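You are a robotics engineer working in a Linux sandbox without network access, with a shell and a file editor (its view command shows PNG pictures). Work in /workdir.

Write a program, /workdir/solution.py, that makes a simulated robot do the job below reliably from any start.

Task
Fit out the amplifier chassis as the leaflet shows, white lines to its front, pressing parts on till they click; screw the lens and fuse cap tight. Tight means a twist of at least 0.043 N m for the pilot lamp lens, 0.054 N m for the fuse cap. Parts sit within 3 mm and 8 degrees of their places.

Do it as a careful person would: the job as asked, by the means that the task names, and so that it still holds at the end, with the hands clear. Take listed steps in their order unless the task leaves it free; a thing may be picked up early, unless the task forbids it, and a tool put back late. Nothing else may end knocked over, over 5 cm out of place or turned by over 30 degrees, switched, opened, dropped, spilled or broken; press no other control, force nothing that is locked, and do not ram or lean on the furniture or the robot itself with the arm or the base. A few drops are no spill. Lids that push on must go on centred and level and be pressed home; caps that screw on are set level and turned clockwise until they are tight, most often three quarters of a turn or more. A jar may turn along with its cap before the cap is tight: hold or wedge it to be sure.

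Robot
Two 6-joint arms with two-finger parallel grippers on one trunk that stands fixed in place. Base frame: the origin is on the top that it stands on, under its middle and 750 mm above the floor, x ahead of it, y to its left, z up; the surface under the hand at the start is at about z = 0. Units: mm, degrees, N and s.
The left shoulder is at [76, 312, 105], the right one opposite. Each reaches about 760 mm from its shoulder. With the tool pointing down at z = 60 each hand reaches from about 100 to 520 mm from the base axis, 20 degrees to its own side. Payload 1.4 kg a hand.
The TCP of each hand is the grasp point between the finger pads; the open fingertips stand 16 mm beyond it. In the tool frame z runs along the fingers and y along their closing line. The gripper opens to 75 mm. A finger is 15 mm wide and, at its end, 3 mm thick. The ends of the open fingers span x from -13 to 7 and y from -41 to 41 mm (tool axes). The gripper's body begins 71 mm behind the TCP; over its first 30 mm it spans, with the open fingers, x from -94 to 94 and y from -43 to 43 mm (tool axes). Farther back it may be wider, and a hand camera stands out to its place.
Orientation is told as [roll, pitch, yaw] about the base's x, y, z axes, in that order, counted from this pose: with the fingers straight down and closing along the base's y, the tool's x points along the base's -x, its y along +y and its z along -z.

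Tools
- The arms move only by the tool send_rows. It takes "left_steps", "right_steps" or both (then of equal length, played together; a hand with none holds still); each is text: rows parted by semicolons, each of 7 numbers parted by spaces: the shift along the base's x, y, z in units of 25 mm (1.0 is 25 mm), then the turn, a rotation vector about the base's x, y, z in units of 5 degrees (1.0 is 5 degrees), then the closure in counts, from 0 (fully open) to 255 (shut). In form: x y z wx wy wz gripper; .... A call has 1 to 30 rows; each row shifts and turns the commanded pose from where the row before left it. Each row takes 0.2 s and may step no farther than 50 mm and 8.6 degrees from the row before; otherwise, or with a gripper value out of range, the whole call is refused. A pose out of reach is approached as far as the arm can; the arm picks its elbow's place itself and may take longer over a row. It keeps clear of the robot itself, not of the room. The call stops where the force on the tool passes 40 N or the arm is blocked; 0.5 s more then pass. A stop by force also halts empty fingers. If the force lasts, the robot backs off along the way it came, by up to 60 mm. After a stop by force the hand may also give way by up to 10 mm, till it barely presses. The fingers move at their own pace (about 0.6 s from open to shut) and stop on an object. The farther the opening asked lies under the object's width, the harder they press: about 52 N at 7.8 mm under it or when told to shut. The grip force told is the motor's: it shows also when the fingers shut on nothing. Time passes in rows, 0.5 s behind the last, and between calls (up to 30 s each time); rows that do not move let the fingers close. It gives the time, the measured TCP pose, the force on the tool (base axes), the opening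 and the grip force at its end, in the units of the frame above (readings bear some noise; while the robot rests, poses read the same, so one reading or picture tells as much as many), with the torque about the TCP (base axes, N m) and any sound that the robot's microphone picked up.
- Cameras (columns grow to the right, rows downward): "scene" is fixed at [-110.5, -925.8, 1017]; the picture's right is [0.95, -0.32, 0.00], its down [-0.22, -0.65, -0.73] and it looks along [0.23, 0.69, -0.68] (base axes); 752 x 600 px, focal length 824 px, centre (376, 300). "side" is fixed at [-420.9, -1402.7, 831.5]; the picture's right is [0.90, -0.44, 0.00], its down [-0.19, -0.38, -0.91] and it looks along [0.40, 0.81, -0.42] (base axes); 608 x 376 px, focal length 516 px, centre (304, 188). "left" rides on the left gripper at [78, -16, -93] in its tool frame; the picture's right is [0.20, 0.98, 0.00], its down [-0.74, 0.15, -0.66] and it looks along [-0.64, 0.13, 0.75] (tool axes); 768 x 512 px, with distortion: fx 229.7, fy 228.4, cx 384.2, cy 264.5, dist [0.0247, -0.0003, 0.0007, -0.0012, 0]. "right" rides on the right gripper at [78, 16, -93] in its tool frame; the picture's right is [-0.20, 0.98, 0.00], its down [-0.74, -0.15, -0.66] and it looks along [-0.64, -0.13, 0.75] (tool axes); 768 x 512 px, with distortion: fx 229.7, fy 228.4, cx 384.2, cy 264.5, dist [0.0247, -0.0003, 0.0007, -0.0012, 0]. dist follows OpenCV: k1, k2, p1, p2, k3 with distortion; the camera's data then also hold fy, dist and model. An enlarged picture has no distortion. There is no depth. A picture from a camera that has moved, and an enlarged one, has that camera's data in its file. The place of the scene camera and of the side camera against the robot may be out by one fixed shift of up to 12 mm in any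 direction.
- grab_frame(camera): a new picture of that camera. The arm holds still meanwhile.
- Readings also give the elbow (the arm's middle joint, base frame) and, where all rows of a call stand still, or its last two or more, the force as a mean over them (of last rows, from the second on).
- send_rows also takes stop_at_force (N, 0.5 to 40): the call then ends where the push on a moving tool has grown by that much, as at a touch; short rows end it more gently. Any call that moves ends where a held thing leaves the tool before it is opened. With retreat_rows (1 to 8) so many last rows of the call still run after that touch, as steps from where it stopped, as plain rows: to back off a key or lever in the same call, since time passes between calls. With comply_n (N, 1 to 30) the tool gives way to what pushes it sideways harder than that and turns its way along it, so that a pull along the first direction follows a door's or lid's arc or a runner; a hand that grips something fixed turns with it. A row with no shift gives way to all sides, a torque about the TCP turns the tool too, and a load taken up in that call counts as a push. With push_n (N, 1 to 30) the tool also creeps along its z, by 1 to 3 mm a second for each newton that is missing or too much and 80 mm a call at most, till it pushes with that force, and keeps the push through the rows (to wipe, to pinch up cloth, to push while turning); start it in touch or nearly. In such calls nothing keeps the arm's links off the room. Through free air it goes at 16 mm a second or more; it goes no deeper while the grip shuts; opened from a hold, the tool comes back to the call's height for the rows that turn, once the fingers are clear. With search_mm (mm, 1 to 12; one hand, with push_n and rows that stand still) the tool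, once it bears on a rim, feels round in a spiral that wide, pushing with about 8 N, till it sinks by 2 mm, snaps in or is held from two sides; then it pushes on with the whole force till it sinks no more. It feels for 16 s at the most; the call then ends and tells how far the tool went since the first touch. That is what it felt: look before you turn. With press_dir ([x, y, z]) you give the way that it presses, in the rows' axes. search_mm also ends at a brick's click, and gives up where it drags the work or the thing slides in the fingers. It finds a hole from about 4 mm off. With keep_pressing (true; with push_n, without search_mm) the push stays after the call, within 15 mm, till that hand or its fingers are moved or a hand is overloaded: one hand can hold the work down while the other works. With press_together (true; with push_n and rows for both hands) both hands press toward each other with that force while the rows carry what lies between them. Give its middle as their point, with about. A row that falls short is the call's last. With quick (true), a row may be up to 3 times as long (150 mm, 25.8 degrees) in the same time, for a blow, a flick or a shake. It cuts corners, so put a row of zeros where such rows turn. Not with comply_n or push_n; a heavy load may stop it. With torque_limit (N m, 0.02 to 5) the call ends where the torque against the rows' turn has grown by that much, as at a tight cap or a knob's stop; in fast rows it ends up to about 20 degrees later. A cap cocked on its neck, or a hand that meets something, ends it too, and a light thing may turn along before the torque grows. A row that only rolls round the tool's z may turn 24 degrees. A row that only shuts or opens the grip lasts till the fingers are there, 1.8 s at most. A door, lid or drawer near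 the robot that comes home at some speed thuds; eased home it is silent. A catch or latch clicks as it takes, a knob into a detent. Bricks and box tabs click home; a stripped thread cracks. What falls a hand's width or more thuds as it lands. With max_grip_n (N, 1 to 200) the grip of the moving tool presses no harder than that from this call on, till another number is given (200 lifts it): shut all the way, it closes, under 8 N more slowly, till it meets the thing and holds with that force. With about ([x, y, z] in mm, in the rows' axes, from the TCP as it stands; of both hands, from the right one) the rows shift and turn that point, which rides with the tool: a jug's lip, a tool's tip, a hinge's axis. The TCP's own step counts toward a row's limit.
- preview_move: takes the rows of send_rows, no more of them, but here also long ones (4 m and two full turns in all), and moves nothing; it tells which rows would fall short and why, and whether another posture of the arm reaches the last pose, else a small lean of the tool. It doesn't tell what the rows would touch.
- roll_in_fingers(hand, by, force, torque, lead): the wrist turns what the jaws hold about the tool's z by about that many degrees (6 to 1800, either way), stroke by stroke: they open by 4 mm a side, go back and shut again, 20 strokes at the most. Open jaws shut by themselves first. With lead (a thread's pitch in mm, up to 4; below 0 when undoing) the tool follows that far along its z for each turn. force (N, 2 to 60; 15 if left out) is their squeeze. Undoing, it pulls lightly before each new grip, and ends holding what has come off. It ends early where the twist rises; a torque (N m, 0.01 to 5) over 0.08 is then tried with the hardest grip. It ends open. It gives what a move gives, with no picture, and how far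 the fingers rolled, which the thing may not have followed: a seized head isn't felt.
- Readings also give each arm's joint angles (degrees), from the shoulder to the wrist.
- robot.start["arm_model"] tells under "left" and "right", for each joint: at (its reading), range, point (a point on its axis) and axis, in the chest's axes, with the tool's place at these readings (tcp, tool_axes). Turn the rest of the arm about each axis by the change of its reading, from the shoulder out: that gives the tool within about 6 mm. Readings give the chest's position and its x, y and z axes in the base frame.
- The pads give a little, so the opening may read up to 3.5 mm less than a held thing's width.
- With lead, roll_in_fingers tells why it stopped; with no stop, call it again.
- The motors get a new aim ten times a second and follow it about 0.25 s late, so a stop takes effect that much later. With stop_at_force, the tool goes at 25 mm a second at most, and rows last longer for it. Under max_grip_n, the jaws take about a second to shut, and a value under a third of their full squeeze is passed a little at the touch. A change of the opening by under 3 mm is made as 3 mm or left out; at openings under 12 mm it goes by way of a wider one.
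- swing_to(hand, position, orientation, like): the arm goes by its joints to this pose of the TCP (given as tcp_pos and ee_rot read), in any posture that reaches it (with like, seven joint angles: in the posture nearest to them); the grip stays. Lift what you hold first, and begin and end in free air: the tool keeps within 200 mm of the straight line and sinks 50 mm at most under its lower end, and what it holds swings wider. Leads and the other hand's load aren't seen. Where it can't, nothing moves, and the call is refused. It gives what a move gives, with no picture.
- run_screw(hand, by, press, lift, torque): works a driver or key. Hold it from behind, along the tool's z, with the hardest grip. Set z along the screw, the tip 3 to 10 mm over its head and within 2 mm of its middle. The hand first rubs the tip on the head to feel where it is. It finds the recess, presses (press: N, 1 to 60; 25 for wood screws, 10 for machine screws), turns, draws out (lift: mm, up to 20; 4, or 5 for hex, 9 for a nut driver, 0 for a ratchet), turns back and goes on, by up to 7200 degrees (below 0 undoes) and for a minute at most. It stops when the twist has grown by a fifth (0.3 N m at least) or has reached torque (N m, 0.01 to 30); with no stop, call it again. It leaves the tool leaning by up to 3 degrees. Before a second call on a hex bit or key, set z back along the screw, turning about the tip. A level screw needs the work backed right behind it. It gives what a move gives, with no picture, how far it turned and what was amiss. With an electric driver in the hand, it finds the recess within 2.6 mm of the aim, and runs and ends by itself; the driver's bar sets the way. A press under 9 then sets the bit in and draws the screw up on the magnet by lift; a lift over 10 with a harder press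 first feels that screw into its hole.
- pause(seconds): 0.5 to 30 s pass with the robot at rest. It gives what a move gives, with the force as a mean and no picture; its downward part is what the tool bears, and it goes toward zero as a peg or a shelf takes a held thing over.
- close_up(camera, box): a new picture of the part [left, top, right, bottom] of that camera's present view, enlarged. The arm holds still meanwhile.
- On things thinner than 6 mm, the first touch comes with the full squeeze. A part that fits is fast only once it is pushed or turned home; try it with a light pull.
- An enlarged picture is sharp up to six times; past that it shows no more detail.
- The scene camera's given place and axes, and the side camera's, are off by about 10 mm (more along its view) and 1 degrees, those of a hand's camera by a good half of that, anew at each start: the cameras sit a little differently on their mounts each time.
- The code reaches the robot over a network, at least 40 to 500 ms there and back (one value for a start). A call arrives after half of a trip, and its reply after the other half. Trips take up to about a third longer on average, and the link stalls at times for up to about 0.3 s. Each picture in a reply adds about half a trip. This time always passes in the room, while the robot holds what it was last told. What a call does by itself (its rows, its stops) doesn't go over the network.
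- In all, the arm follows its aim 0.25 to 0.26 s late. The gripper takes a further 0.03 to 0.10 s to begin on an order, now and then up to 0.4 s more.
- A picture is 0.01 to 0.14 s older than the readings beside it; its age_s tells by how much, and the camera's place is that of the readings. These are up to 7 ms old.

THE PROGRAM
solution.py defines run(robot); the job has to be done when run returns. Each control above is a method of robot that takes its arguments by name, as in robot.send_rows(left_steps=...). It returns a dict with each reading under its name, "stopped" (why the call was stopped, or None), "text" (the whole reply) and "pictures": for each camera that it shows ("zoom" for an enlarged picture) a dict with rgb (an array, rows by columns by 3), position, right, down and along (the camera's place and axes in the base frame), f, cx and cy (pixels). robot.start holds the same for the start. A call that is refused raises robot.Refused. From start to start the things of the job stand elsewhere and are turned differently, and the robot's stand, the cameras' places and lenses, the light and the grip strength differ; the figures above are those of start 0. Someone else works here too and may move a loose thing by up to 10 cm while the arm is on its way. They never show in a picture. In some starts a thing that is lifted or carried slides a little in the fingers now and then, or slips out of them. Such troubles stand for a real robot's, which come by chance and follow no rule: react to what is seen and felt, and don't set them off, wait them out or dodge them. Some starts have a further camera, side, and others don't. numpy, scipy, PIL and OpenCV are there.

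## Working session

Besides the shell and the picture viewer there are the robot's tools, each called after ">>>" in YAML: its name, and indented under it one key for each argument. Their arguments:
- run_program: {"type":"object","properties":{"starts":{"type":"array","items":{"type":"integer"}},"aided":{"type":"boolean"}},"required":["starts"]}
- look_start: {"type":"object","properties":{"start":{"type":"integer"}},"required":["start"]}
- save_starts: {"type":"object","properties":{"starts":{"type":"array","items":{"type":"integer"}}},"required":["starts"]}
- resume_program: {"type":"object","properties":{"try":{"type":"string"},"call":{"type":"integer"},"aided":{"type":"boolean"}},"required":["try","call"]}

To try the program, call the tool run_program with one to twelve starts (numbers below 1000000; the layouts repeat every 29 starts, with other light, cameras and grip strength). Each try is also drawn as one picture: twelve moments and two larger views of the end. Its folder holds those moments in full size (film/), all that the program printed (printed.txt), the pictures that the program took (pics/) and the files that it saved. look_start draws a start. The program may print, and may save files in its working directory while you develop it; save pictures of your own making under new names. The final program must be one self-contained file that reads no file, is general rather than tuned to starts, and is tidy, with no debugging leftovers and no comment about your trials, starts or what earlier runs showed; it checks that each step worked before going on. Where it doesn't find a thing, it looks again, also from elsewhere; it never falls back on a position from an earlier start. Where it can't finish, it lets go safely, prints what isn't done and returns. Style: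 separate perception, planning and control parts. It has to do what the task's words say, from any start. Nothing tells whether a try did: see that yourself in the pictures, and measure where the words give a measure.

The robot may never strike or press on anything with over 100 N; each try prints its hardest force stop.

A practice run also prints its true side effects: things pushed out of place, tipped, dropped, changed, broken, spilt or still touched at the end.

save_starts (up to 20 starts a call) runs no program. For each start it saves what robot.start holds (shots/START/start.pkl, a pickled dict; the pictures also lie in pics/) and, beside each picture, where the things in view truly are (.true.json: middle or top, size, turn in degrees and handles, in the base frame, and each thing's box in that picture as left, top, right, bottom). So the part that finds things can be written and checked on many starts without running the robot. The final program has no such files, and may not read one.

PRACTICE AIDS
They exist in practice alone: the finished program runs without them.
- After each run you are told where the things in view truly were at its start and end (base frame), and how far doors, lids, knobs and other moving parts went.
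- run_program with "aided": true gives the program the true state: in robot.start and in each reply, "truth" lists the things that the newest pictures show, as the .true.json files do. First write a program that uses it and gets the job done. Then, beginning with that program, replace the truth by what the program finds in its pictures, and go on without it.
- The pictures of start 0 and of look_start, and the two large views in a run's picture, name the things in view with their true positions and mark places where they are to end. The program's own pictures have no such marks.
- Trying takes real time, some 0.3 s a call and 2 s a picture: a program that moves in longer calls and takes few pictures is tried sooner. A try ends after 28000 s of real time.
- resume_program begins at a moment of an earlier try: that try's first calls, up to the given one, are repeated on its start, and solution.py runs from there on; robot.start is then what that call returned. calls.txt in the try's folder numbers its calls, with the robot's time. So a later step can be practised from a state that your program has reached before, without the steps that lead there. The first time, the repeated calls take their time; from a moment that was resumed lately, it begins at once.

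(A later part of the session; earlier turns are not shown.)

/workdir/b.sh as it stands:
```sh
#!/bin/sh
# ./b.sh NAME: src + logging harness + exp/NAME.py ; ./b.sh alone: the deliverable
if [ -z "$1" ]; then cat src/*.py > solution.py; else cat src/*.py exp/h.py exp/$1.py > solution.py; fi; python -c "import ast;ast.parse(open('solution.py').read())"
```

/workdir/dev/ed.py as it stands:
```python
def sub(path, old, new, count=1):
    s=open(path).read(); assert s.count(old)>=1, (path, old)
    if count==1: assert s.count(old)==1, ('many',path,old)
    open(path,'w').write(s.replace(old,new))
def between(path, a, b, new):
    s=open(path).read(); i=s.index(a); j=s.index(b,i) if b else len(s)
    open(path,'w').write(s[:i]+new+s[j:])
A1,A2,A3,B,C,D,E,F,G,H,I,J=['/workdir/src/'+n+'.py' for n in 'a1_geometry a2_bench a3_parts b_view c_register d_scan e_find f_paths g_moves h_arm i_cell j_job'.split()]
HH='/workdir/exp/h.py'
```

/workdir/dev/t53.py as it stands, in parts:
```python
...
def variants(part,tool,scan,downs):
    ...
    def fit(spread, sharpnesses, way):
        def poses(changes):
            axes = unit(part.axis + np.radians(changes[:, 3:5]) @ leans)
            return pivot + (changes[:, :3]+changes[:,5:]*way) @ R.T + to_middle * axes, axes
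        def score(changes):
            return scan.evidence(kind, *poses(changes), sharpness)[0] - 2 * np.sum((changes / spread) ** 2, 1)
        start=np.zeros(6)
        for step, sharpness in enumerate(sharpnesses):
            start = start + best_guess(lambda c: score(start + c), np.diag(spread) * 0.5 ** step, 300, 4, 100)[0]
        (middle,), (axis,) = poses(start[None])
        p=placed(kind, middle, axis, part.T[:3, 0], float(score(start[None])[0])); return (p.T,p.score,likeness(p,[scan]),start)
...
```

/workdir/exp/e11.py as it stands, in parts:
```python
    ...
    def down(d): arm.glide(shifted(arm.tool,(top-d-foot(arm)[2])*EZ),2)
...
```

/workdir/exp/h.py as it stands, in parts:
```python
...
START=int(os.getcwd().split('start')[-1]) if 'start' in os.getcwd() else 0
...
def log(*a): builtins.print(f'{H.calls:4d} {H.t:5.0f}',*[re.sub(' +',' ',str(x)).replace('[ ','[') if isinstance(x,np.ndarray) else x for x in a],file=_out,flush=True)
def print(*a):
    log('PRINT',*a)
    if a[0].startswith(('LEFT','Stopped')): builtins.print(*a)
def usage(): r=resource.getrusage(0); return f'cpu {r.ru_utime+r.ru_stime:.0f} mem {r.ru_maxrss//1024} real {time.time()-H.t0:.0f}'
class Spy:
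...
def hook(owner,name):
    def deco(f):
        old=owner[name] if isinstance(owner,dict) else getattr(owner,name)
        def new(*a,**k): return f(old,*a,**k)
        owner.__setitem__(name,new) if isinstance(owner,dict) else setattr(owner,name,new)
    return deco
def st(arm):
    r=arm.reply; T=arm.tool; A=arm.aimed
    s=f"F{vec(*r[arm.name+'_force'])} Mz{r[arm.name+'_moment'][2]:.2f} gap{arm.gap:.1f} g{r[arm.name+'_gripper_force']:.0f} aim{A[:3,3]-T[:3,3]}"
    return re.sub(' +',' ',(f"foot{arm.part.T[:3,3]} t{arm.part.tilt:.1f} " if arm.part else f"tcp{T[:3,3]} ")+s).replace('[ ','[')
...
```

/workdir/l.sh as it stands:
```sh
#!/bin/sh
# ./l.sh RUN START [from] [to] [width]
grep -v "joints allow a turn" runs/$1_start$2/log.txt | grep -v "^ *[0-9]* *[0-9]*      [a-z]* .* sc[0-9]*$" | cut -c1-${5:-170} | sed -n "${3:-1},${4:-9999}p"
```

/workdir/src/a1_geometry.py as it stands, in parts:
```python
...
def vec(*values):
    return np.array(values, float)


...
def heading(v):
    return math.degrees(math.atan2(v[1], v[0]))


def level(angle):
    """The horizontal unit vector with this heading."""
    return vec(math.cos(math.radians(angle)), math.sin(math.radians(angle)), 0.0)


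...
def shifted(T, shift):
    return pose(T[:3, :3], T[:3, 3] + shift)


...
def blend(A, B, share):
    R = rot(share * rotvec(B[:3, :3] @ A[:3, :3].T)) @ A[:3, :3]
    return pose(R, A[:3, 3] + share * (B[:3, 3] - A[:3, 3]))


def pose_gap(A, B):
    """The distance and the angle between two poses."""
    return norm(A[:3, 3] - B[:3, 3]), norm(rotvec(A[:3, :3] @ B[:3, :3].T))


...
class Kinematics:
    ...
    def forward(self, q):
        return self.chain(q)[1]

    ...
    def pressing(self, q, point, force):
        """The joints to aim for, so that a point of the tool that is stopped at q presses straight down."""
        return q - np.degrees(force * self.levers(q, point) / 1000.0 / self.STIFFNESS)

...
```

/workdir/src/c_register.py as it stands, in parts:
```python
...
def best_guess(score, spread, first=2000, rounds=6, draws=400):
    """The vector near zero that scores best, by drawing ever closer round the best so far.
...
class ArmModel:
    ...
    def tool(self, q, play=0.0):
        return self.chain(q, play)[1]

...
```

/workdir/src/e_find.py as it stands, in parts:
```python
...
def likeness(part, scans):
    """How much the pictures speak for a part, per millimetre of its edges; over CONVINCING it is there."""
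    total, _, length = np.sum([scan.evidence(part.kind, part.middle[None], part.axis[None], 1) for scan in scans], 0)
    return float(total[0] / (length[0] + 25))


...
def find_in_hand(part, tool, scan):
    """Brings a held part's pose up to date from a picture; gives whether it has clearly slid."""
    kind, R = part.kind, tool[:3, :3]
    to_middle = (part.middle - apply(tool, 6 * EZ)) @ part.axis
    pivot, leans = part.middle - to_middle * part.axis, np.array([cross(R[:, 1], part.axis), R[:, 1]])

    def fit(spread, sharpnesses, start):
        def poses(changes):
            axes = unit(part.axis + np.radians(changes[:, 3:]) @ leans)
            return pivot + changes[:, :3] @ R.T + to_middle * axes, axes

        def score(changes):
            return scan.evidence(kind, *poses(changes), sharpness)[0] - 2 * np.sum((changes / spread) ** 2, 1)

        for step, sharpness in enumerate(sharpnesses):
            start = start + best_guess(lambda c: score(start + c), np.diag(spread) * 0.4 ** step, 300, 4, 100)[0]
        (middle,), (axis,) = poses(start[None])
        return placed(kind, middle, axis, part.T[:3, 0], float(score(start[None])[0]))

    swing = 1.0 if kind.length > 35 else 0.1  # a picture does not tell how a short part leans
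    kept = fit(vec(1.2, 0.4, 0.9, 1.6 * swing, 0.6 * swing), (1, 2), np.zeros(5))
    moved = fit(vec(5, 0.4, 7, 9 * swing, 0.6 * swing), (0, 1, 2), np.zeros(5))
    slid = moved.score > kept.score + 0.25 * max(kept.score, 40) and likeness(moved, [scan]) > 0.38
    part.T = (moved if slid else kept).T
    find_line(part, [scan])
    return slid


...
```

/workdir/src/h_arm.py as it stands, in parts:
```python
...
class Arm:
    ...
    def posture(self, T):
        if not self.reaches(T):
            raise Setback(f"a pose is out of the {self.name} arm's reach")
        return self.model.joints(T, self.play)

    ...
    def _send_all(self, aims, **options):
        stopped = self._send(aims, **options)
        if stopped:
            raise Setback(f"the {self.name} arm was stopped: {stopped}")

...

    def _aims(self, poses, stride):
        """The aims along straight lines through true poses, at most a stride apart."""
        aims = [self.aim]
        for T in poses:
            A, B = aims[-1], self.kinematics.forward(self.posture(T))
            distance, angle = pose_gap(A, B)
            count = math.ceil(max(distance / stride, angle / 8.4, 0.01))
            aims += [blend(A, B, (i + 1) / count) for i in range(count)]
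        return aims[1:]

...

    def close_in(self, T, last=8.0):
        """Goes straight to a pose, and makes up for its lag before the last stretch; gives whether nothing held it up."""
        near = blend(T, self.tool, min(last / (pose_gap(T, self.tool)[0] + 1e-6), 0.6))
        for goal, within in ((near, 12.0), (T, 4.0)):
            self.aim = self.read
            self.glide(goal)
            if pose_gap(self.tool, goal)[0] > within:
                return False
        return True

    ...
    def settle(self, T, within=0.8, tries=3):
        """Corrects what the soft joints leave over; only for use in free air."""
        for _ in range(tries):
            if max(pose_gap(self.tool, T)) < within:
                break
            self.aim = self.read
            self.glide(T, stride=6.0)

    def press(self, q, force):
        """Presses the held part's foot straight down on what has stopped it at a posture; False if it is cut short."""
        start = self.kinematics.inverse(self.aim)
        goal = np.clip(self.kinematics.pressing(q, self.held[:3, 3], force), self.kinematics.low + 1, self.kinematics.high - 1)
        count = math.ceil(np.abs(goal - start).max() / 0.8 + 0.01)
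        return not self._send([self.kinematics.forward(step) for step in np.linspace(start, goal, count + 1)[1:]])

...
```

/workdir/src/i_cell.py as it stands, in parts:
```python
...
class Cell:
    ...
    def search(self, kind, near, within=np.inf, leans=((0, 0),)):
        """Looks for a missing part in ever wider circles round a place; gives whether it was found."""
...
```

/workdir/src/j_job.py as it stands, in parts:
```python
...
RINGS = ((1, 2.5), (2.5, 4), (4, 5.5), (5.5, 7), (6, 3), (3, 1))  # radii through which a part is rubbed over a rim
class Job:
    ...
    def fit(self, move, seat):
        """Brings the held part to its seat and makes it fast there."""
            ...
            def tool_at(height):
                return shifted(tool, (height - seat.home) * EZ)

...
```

```bash
cd /workdir; python - <<'E'
exec(open('dev/ed.py').read())
sub(E,'np.diag(spread) * 0.4 ** step, 300, 4, 100)[0]','np.diag(spread) * 0.5 ** step, 300, 4, 100)[0]')
between(E,'    kept = fit(','    part.T = (moved','''    kept = fit(vec(1.2, 1.8, 0.9, 1.6 * swing, 0.6 * swing), (1, 2), np.zeros(5))
    moved = fit(vec(5, 1.8, 7, 3.5 * swing, 0.6 * swing), (0, 1, 2), np.zeros(5))
    slid = (moved.score - kept.score) * max(likeness(moved, [scan]), 0) > 0.33 * max(kept.score, 40)
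''')
sub(E,'''    def fit(spread, sharpnesses, start):
        def poses''','''    def fit(spread, sharpnesses):
        def poses''')
sub(E,'''        for step, sharpness in enumerate(sharpnesses):
            start = start + best_guess(lambda c: score(start + c)''','''        start = np.zeros(5)
        for step, sharpness in enumerate(sharpnesses):
            start = start + best_guess(lambda c: score(start + c)''')
sub(E,', (1, 2), np.zeros(5))',', (1, 2))'); sub(E,', (0, 1, 2), np.zeros(5))',', (0, 1, 2))')
E
cat > dev/st2.py <<'E'
import re,sys,glob,collections
R=collections.defaultdict(list)
for f in sorted(glob.glob(f'/workdir/runs/{sys.argv[1]}_start*/log.txt')):
    n=0; kind=None; err=''
    for l in open(f):
        m=re.search(r'SEAT .*?(power tube|rectifier|capacitor|preamp tube|shield|fuse cap|fuse|lens|knob) cpu',l)
        if m: kind=m[1]
        m=re.search(r'inhand.*err \[(.*?)\]',l)
        if m: err=m[1]; n=0
        if 'glide 26' in l: n+=1
        m=re.search(r'slip_past (\w+)',l)
        if m: R[kind].append(str(n)+('' if m[1]=='True' else 'F')); n=0
for k,v in R.items(): print(k,' '.join(v))
E
python dev/st2.py 027; python dev/st2.py 024; ./l.sh 027 147 1 400 140 | grep -A14 "SEAT preamp tube 1"| tail -3; ./l.sh 027 148 1 900 150 | sed -n '/SEAT preamp tube 2/,/SEAT preamp tube 3/p' | head -70
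```

```text
power tube 0 0 1 0 0 0 2 1 1 2 0 3 4 1 2 1 0 0 0 0 1 1 0 0
rectifier 1 1 2 0 0 0 0 0 6F 1 0 0 0
capacitor 1 1 0 2 0 3 3 0 1 2 1 1
preamp tube 0 0 0 0 3 4 6F 4 1 2 5 0 2 0 0 1 4 0 3 1 0 0 0 1 2 0 0 1 1 0 3 6F 1 0 0 0 1 0 0
shield 0 0 1 0 1 1 0 1 0 1 0 0 0 0 0 0 0 0 0 0 0 0 0 1 0 1 0 0 0 2 0 0 0 1 0 1 1 2 0 0 2 0 1 0 0 0 0 0 0 1 0 0 1 0 0 0 0 0 0 1 1 1 0 0 0 1 0 1 0 0 0 0
fuse 6F 6F 0 0
lens 1
fuse cap 6F 4
knob 2 0 1 0 0 1
power tube 1 0 0 0
preamp tube 0 0 2 1 0 0
shield 0 2 0 1 0 0 1 0 0 0 0 0
fuse 0 1 1 0
lens 1
fuse cap 4
knob 1 1 1 0 6F 0 0 1
 357   628   again #56 unplaced cam0.0 True moved 1.3 like 0.62 shield [-169.4 10.1 30.6] t0.0 | err [ 0.9 -0.9 -1.4] t0
 361   635   grip moved [-0.2 -0.2 -0.2] foot[-169.4 10.1 -0.9] t0.0 F[0.1 0.6 0.5] Mz0.01 gap23.9 g52 aim[-0.3 0.4 0.2]
 362   636   taken True foot[-169.6 10.5 22.3] t0.3 F[-0.9 0.2 -0.6] Mz0.02 gap23.9 g52 aim[0. -0.5 1.7]
 524   786 SEAT preamp tube 2 shield cpu 91 mem 311 real 1849
 524   786  TAKE left park c41.8 [92.4 -460. 22. ] t90 lean50 h62 gap26 tool40>50 to [-65. 325. 9.] t0
 527   796   again #72 unplaced cam0.0 True moved 2.3 like 0.59 shield [ 92. -457.8 21.6] t90.0 | err [0.3 2.2 0.6] t90
 530   800     close_in False 2 [-10. 2.5 -10. ] tcp[89.2 -428.7 43.4] F[-2. 3. 2.9] Mz0.07 gap37.8 g0 aim[-2.7 0.8 -14.1]
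 530   800 PRINT shield: the fingers met something on their way to the shield
 531   802    get_clear left [-2.8 0.4 5.5]
 532   803    get_clear right [-0.5 0. -0. ]
 532   803  TAKE left park c42.7 [92. -457.8 21.6] t90 lean50 h62 gap26 tool40>50 to [-95. 295. 9.] t0
 533   806    travel off 7.6/0.6 3s [-58.3 47.5 59.3 34.5 14.9 21.8] [-58. 47. 58.7 35. 15.1 22.2]
 535   806   again #73 unplaced cam0.0 True moved 0.9 like 0.59 shield [ 92.8 -458.1 21.3] t90.0 | err [1.1 1.9 0.3] t90
 538   810     close_in False 2 [-10.1 2.3 -10.8] tcp[89.7 -428.6 43.8] F[0.6 0.2 2.8] Mz0.07 gap37.8 g0 aim[-2.5 0.4 -14.8]
 538   810 PRINT shield: the fingers met something on their way to the shield
 539   812    get_clear left [-1.5 1.1 1.8]
 540   813    get_clear right [0. 0. 0.]
 540   813  TAKE left park c43.2 [92.8 -458.1 21.3] t90 lean50 h62 gap26 tool40>50 to [-95. 355. 9.] t0
 541   816    travel off 6.6/0.8 3s [-58.3 48. 58.1 35.5 14.8 21.9] [-58. 47.1 58.6 35. 15. 22.1]
 543   816   again #74 unplaced cam0.0 True moved 0.4 like 0.61 shield [ 92.9 -457.9 21.7] t90.0 | err [1.2 2.1 0.7] t90
 546   820     close_in False 2 [-8.7 2.1 -10.6] tcp[89.4 -427.5 43.1] F[-4. 6.1 2.8] Mz0.06 gap37.8 g0 aim[-2.1 -0.5 -13.7]
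 546   820 PRINT shield: the fingers met something on their way to the shield
 547   822    get_clear left [-2.5 0.8 6.7]
 548   823    get_clear right [0. 0. 0.]
 548   823  TAKE left park c43.6 [92.9 -457.9 21.7] t90 lean50 h55 gap26 tool40>50 to [-95. 355. 9.] t0
 551   826   again #75 unplaced cam0.0 True moved 0.3 like 0.57 shield [ 93.2 -457.8 21.8] t90.0 | err [1.5 2.2 0.8] t90
 554   830     close_in False 2 [-10.2 2.4 -9.9] tcp[91.6 -435.9 43.8] F[-0.9 1.4 3.1] Mz0.03 gap37.8 g0 aim[-2.7 1. -14.2]
 554   830 PRINT shield: the fingers met something on their way to the shield
 555   832    get_clear left [-1.4 1.5 8.1]
 556   833    get_clear right [-0.4 0.2 -0.3]
 556   833  TAKE right park c29.9 [93.2 -457.8 21.8] t90 lean57 h61 gap26 tool33>57 to [-50. -320. 9.] t0
 561   846   again #76 unplaced cam0.0 True moved 2.0 like 0.50 shield [ 91.4 -458.8 21.8] t90.0 | err [-0.3 1.2 0.8] t90
 564   849     close_in True 2 [-0.9 -0.4 -1.2] tcp[85.8 -430.1 31.9] F[0.8 0.2 0.3] Mz0.00 gap37.8 g0 aim[0.3 0.2 -1.5]
 565   850   grip moved [0.4 -0.5 -0.3] foot[97. -489.8 21.8] t90.0 F[-0.5 -0.6 2.3] Mz0.01 gap24.9 g51 aim[-0. 0.5 -1.2]
 566   854   taken True foot[71.7 -533.1 45.3] t90.3 F[-0.2 0.4 -1.5] Mz0.00 gap24.9 g51 aim[0.2 0.1 2.3]
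 569   859   inhand #77 cam0.2  by [0.1 -0.5 -0. ] like 0.88 shield [ -47.5 -323.2 55.9] t0.7 | err [ 0.8 -0.2 1.9] t1
 570   861     glide 1 foot[-49. -320.5 10.5] t0.2 F[1.5 -0.7 2.5] Mz0.05 gap24.9 g52 aim[-0.8 0.3 -1.5]
 571   862     glide 1 foot[-50.1 -319.3 10.4] t0.2 F[0.2 -1.5 2.6] Mz0.05 gap24.9 g51 aim[-0.1 -0.7 -5.4]
 572   862     glide 1 foot[-50.2 -319.2 10.8] t0.2 F[-0.8 -0.4 -0.9] Mz0.01 gap24.9 g51 aim[0. -0.8 -0.7]
 572   862   touch_down None
 574   864   release foot[-50.2 -319.2 10.8] t0.2 F[-0.8 -0.4 -0.9] Mz0.01 gap24.9 g51 aim[0. -0.8 -0.7] moved [0.1 0.2 -0.7]
 575   866  TAKE left SEAT c6.5 [-50.1 -319.2 42.3] t0 lean12 h44 gap26 tool12>12 to [-3. 113. 59.5] t0
 579   877   again #78 cam0.4 True moved 1.9 like 0.76 shield [ -49.3 -319. 40.6] t0.0 | err [ 1. -0. -0.4] t0
 583   881   grip moved [0.2 -0.2 -0.7] foot[-49.3 -319. 9.1] t0.0 F[0.2 -2.5 1.4] Mz-0.01 gap24.1 g51 aim[-0.9 -0.3 1.3]
 584   883   taken True foot[-48.9 -316.6 28.5] t0.5 F[-1.1 3.5 -0.5] Mz0.00 gap24.1 g51 aim[-0.1 -1.6 5.6]
 587   890   inhand #79 cam0.4  by [0.7 0.7 1.1] like 0.68 shield [ -0.1 112. 159.2] t1.7 | err [-0.8 0. 0.2] t1
 590   894     glide 1 foot[-2.4 113.9 105. ] t0.1 F[0.2 0.4 0.2] Mz0.00 gap24.1 g51 aim[-0.5 -0.9 -0. ]
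 590   894   slip_past True
 591   897     glide 1 foot[-3.1 113.6 67.3] t0.4 F[0.5 -0.1 7.1] Mz0.01 gap24.1 g51 aim[0.3 -0.7 -7.1]
 592   903     glide 26 foot[-2.5 112.9 61.6] t0.3 F[-0.4 -0.6 0.7] Mz0.00 gap24.1 g51 aim[-0.5 -0. -1.3]
 592   903   slip_past True
 593   904   press 12 foot[-3.3 112.8 60.7] t0.3 F[-0.8 -0.4 10.3] Mz0.03 gap24.1 g51 aim[-9.5 -0.8 -12.8] 
 594   906    > heard: snap
 594   906   press 20 foot[-3.6 113.2 59.2] t0.5 F[-0.5 -2.4 18.7] Mz0.01 gap24.1 g51 aim[-16.5 -2. -20.9] CLICK
 596   908   release foot[-2.9 113.3 59.9] t0.3 F[-0.7 -1.3 -0.7] Mz0.00 gap24.1 g51 aim[-0.2 -0.4 -0.4] moved [-0. -0.1 0. ]
 599   910   onseat #80 cam0.6 True like 0.79 shield [ -3. 113. 91.] t0.0 | err [0.3 0. 0. ] t0
 599   910 SEAT preamp tube 3 shield cpu 107 mem 311 real 2104
```

```bash
cd /workdir; python - <<'E'
exec(open('dev/ed.py').read())
between(H,'    def _aims(self','    def close_in','''    def _pressing(self, q, force):
        """The joints to aim for, so that the held part's foot, stopped at a posture, presses straight down."""
        return np.clip(self.kinematics.pressing(q, self.held[:3, 3], force), self.kinematics.low + 1, self.kinematics.high - 1)

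    def _aims(self, poses, stride, force=0.0):
        """The aims along straight lines through true poses, at most a stride apart."""
        aims = [self.aim]
        for q in map(self.posture, poses):
            A, B = aims[-1], self.kinematics.forward(self._pressing(q, force) if force else q)
            distance, angle = pose_gap(A, B)
            count = math.ceil(max(distance / stride, angle / 8.4, 0.01))
            aims += [blend(A, B, (i + 1) / count) for i in range(count)]
        return aims[1:]

    def glide(self, *poses, stride=8.0):
        self._send_all(self._aims(poses, stride))

    def rub(self, poses, force):
        """Draws the held part's foot over a surface with this force, and ends bearing on it a little harder."""
        self._send_all(self._aims(poses, 9.0, force) + [self.kinematics.forward(self._pressing(self.posture(poses[-1]), 5.0))])

''')
sub(H,'''        goal = np.clip(self.kinematics.pressing(q, self.held[:3, 3], force), self.kinematics.low + 1, self.kinematics.high - 1)
''','''        goal = self._pressing(q, force)
''')
E
cat > exp/x4.py <<'E'
SUBSETS=None
PICK=[0,4,10,12,13,11]
def zig(angle,width,amp=7.5,n=27):
    return [amp*(abs((i+2)%8-4)/2-1)*level(angle)+width*(2*i/(n-1)-1)*level(angle+90) for i in range(n)]
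@hook(Job,'slip_past')
def _(old,job,arm,tool_at,rim,doubt):
    H.loud=False; base=heading(arm.tool[:3,0]); res={}
    for trial in range(15):
        method=trial%3; off=2.5*level(72*(trial//3)+20)
        at=lambda h: shifted(tool_at(h),off)
        arm.glide(at(rim+3),stride=4.0); arm.settle(at(rim+3)); arm.glide(at(rim-7),stride=3.5); touch=arm.part.T[2,3]; got='F'
        if trial==0: top=touch
        top=max(top,touch)
        if touch<top-2.5: got=0
        else:
            for k in range(4):
                if method==0:
                    inner,outer=RINGS[k]
                    arm.glide(*[shifted(at(touch-2.5),r*level(45*i)) for i,r in enumerate(np.linspace(inner,outer,24))],at(touch-2.5),at(touch-7),stride=6.0)
                else:
                    a,w=((0,2.8),(90,3.6),(45,4.2),(135,4.2))[k]
                    arm.rub([shifted(at(touch),z) for z in zig(base+a,w,(7.5,9)[method-1])]+[at(touch)],(1.5,3.0)[method-1])
                log('    rub',method,k,st(arm))
                if arm.part.T[2,3]<touch-2.7: got=k+1; break
        res.setdefault(method,[]).append(got); log('  TRIAL',method,off,f'touch {touch:.1f}',got,st(arm))
        arm.glide(tool_at(arm.part.T[2,3]),tool_at(rim+6),stride=4.0)
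        if arm.part.T[2,3]<rim: arm.glide(tool_at(rim+20),stride=4.0)
        if arm.part.T[2,3]<rim: log('STUCK'); break
    builtins.print(arm.part.kind.name,arm.name,res); raise SystemExit
def run(robot):
    cv2.setNumThreads(1); job=H.job=Job(Spy(robot))
    try:
        job.seats=[job.seats[PICK[START//29%6]]]; job.run()
    except SystemExit: pass
    except Exception: log(traceback.format_exc()); builtins.print('EXC')
E
./b.sh x4; python -c "
for k in range(6): print([s for s in range(29*k,29*k+29) if s%29 in (2,3,4,7,8,10,11,12,14,19,20)])"
```

```text
[2, 3, 4, 7, 8, 10, 11, 12, 14, 19, 20]
[31, 32, 33, 36, 37, 39, 40, 41, 43, 48, 49]
[60, 61, 62, 65, 66, 68, 69, 70, 72, 77, 78]
[89, 90, 91, 94, 95, 97, 98, 99, 101, 106, 107]
[118, 119, 120, 123, 124, 126, 127, 128, 130, 135, 136]
[147, 148, 149, 152, 153, 155, 156, 157, 159, 164, 165]
```

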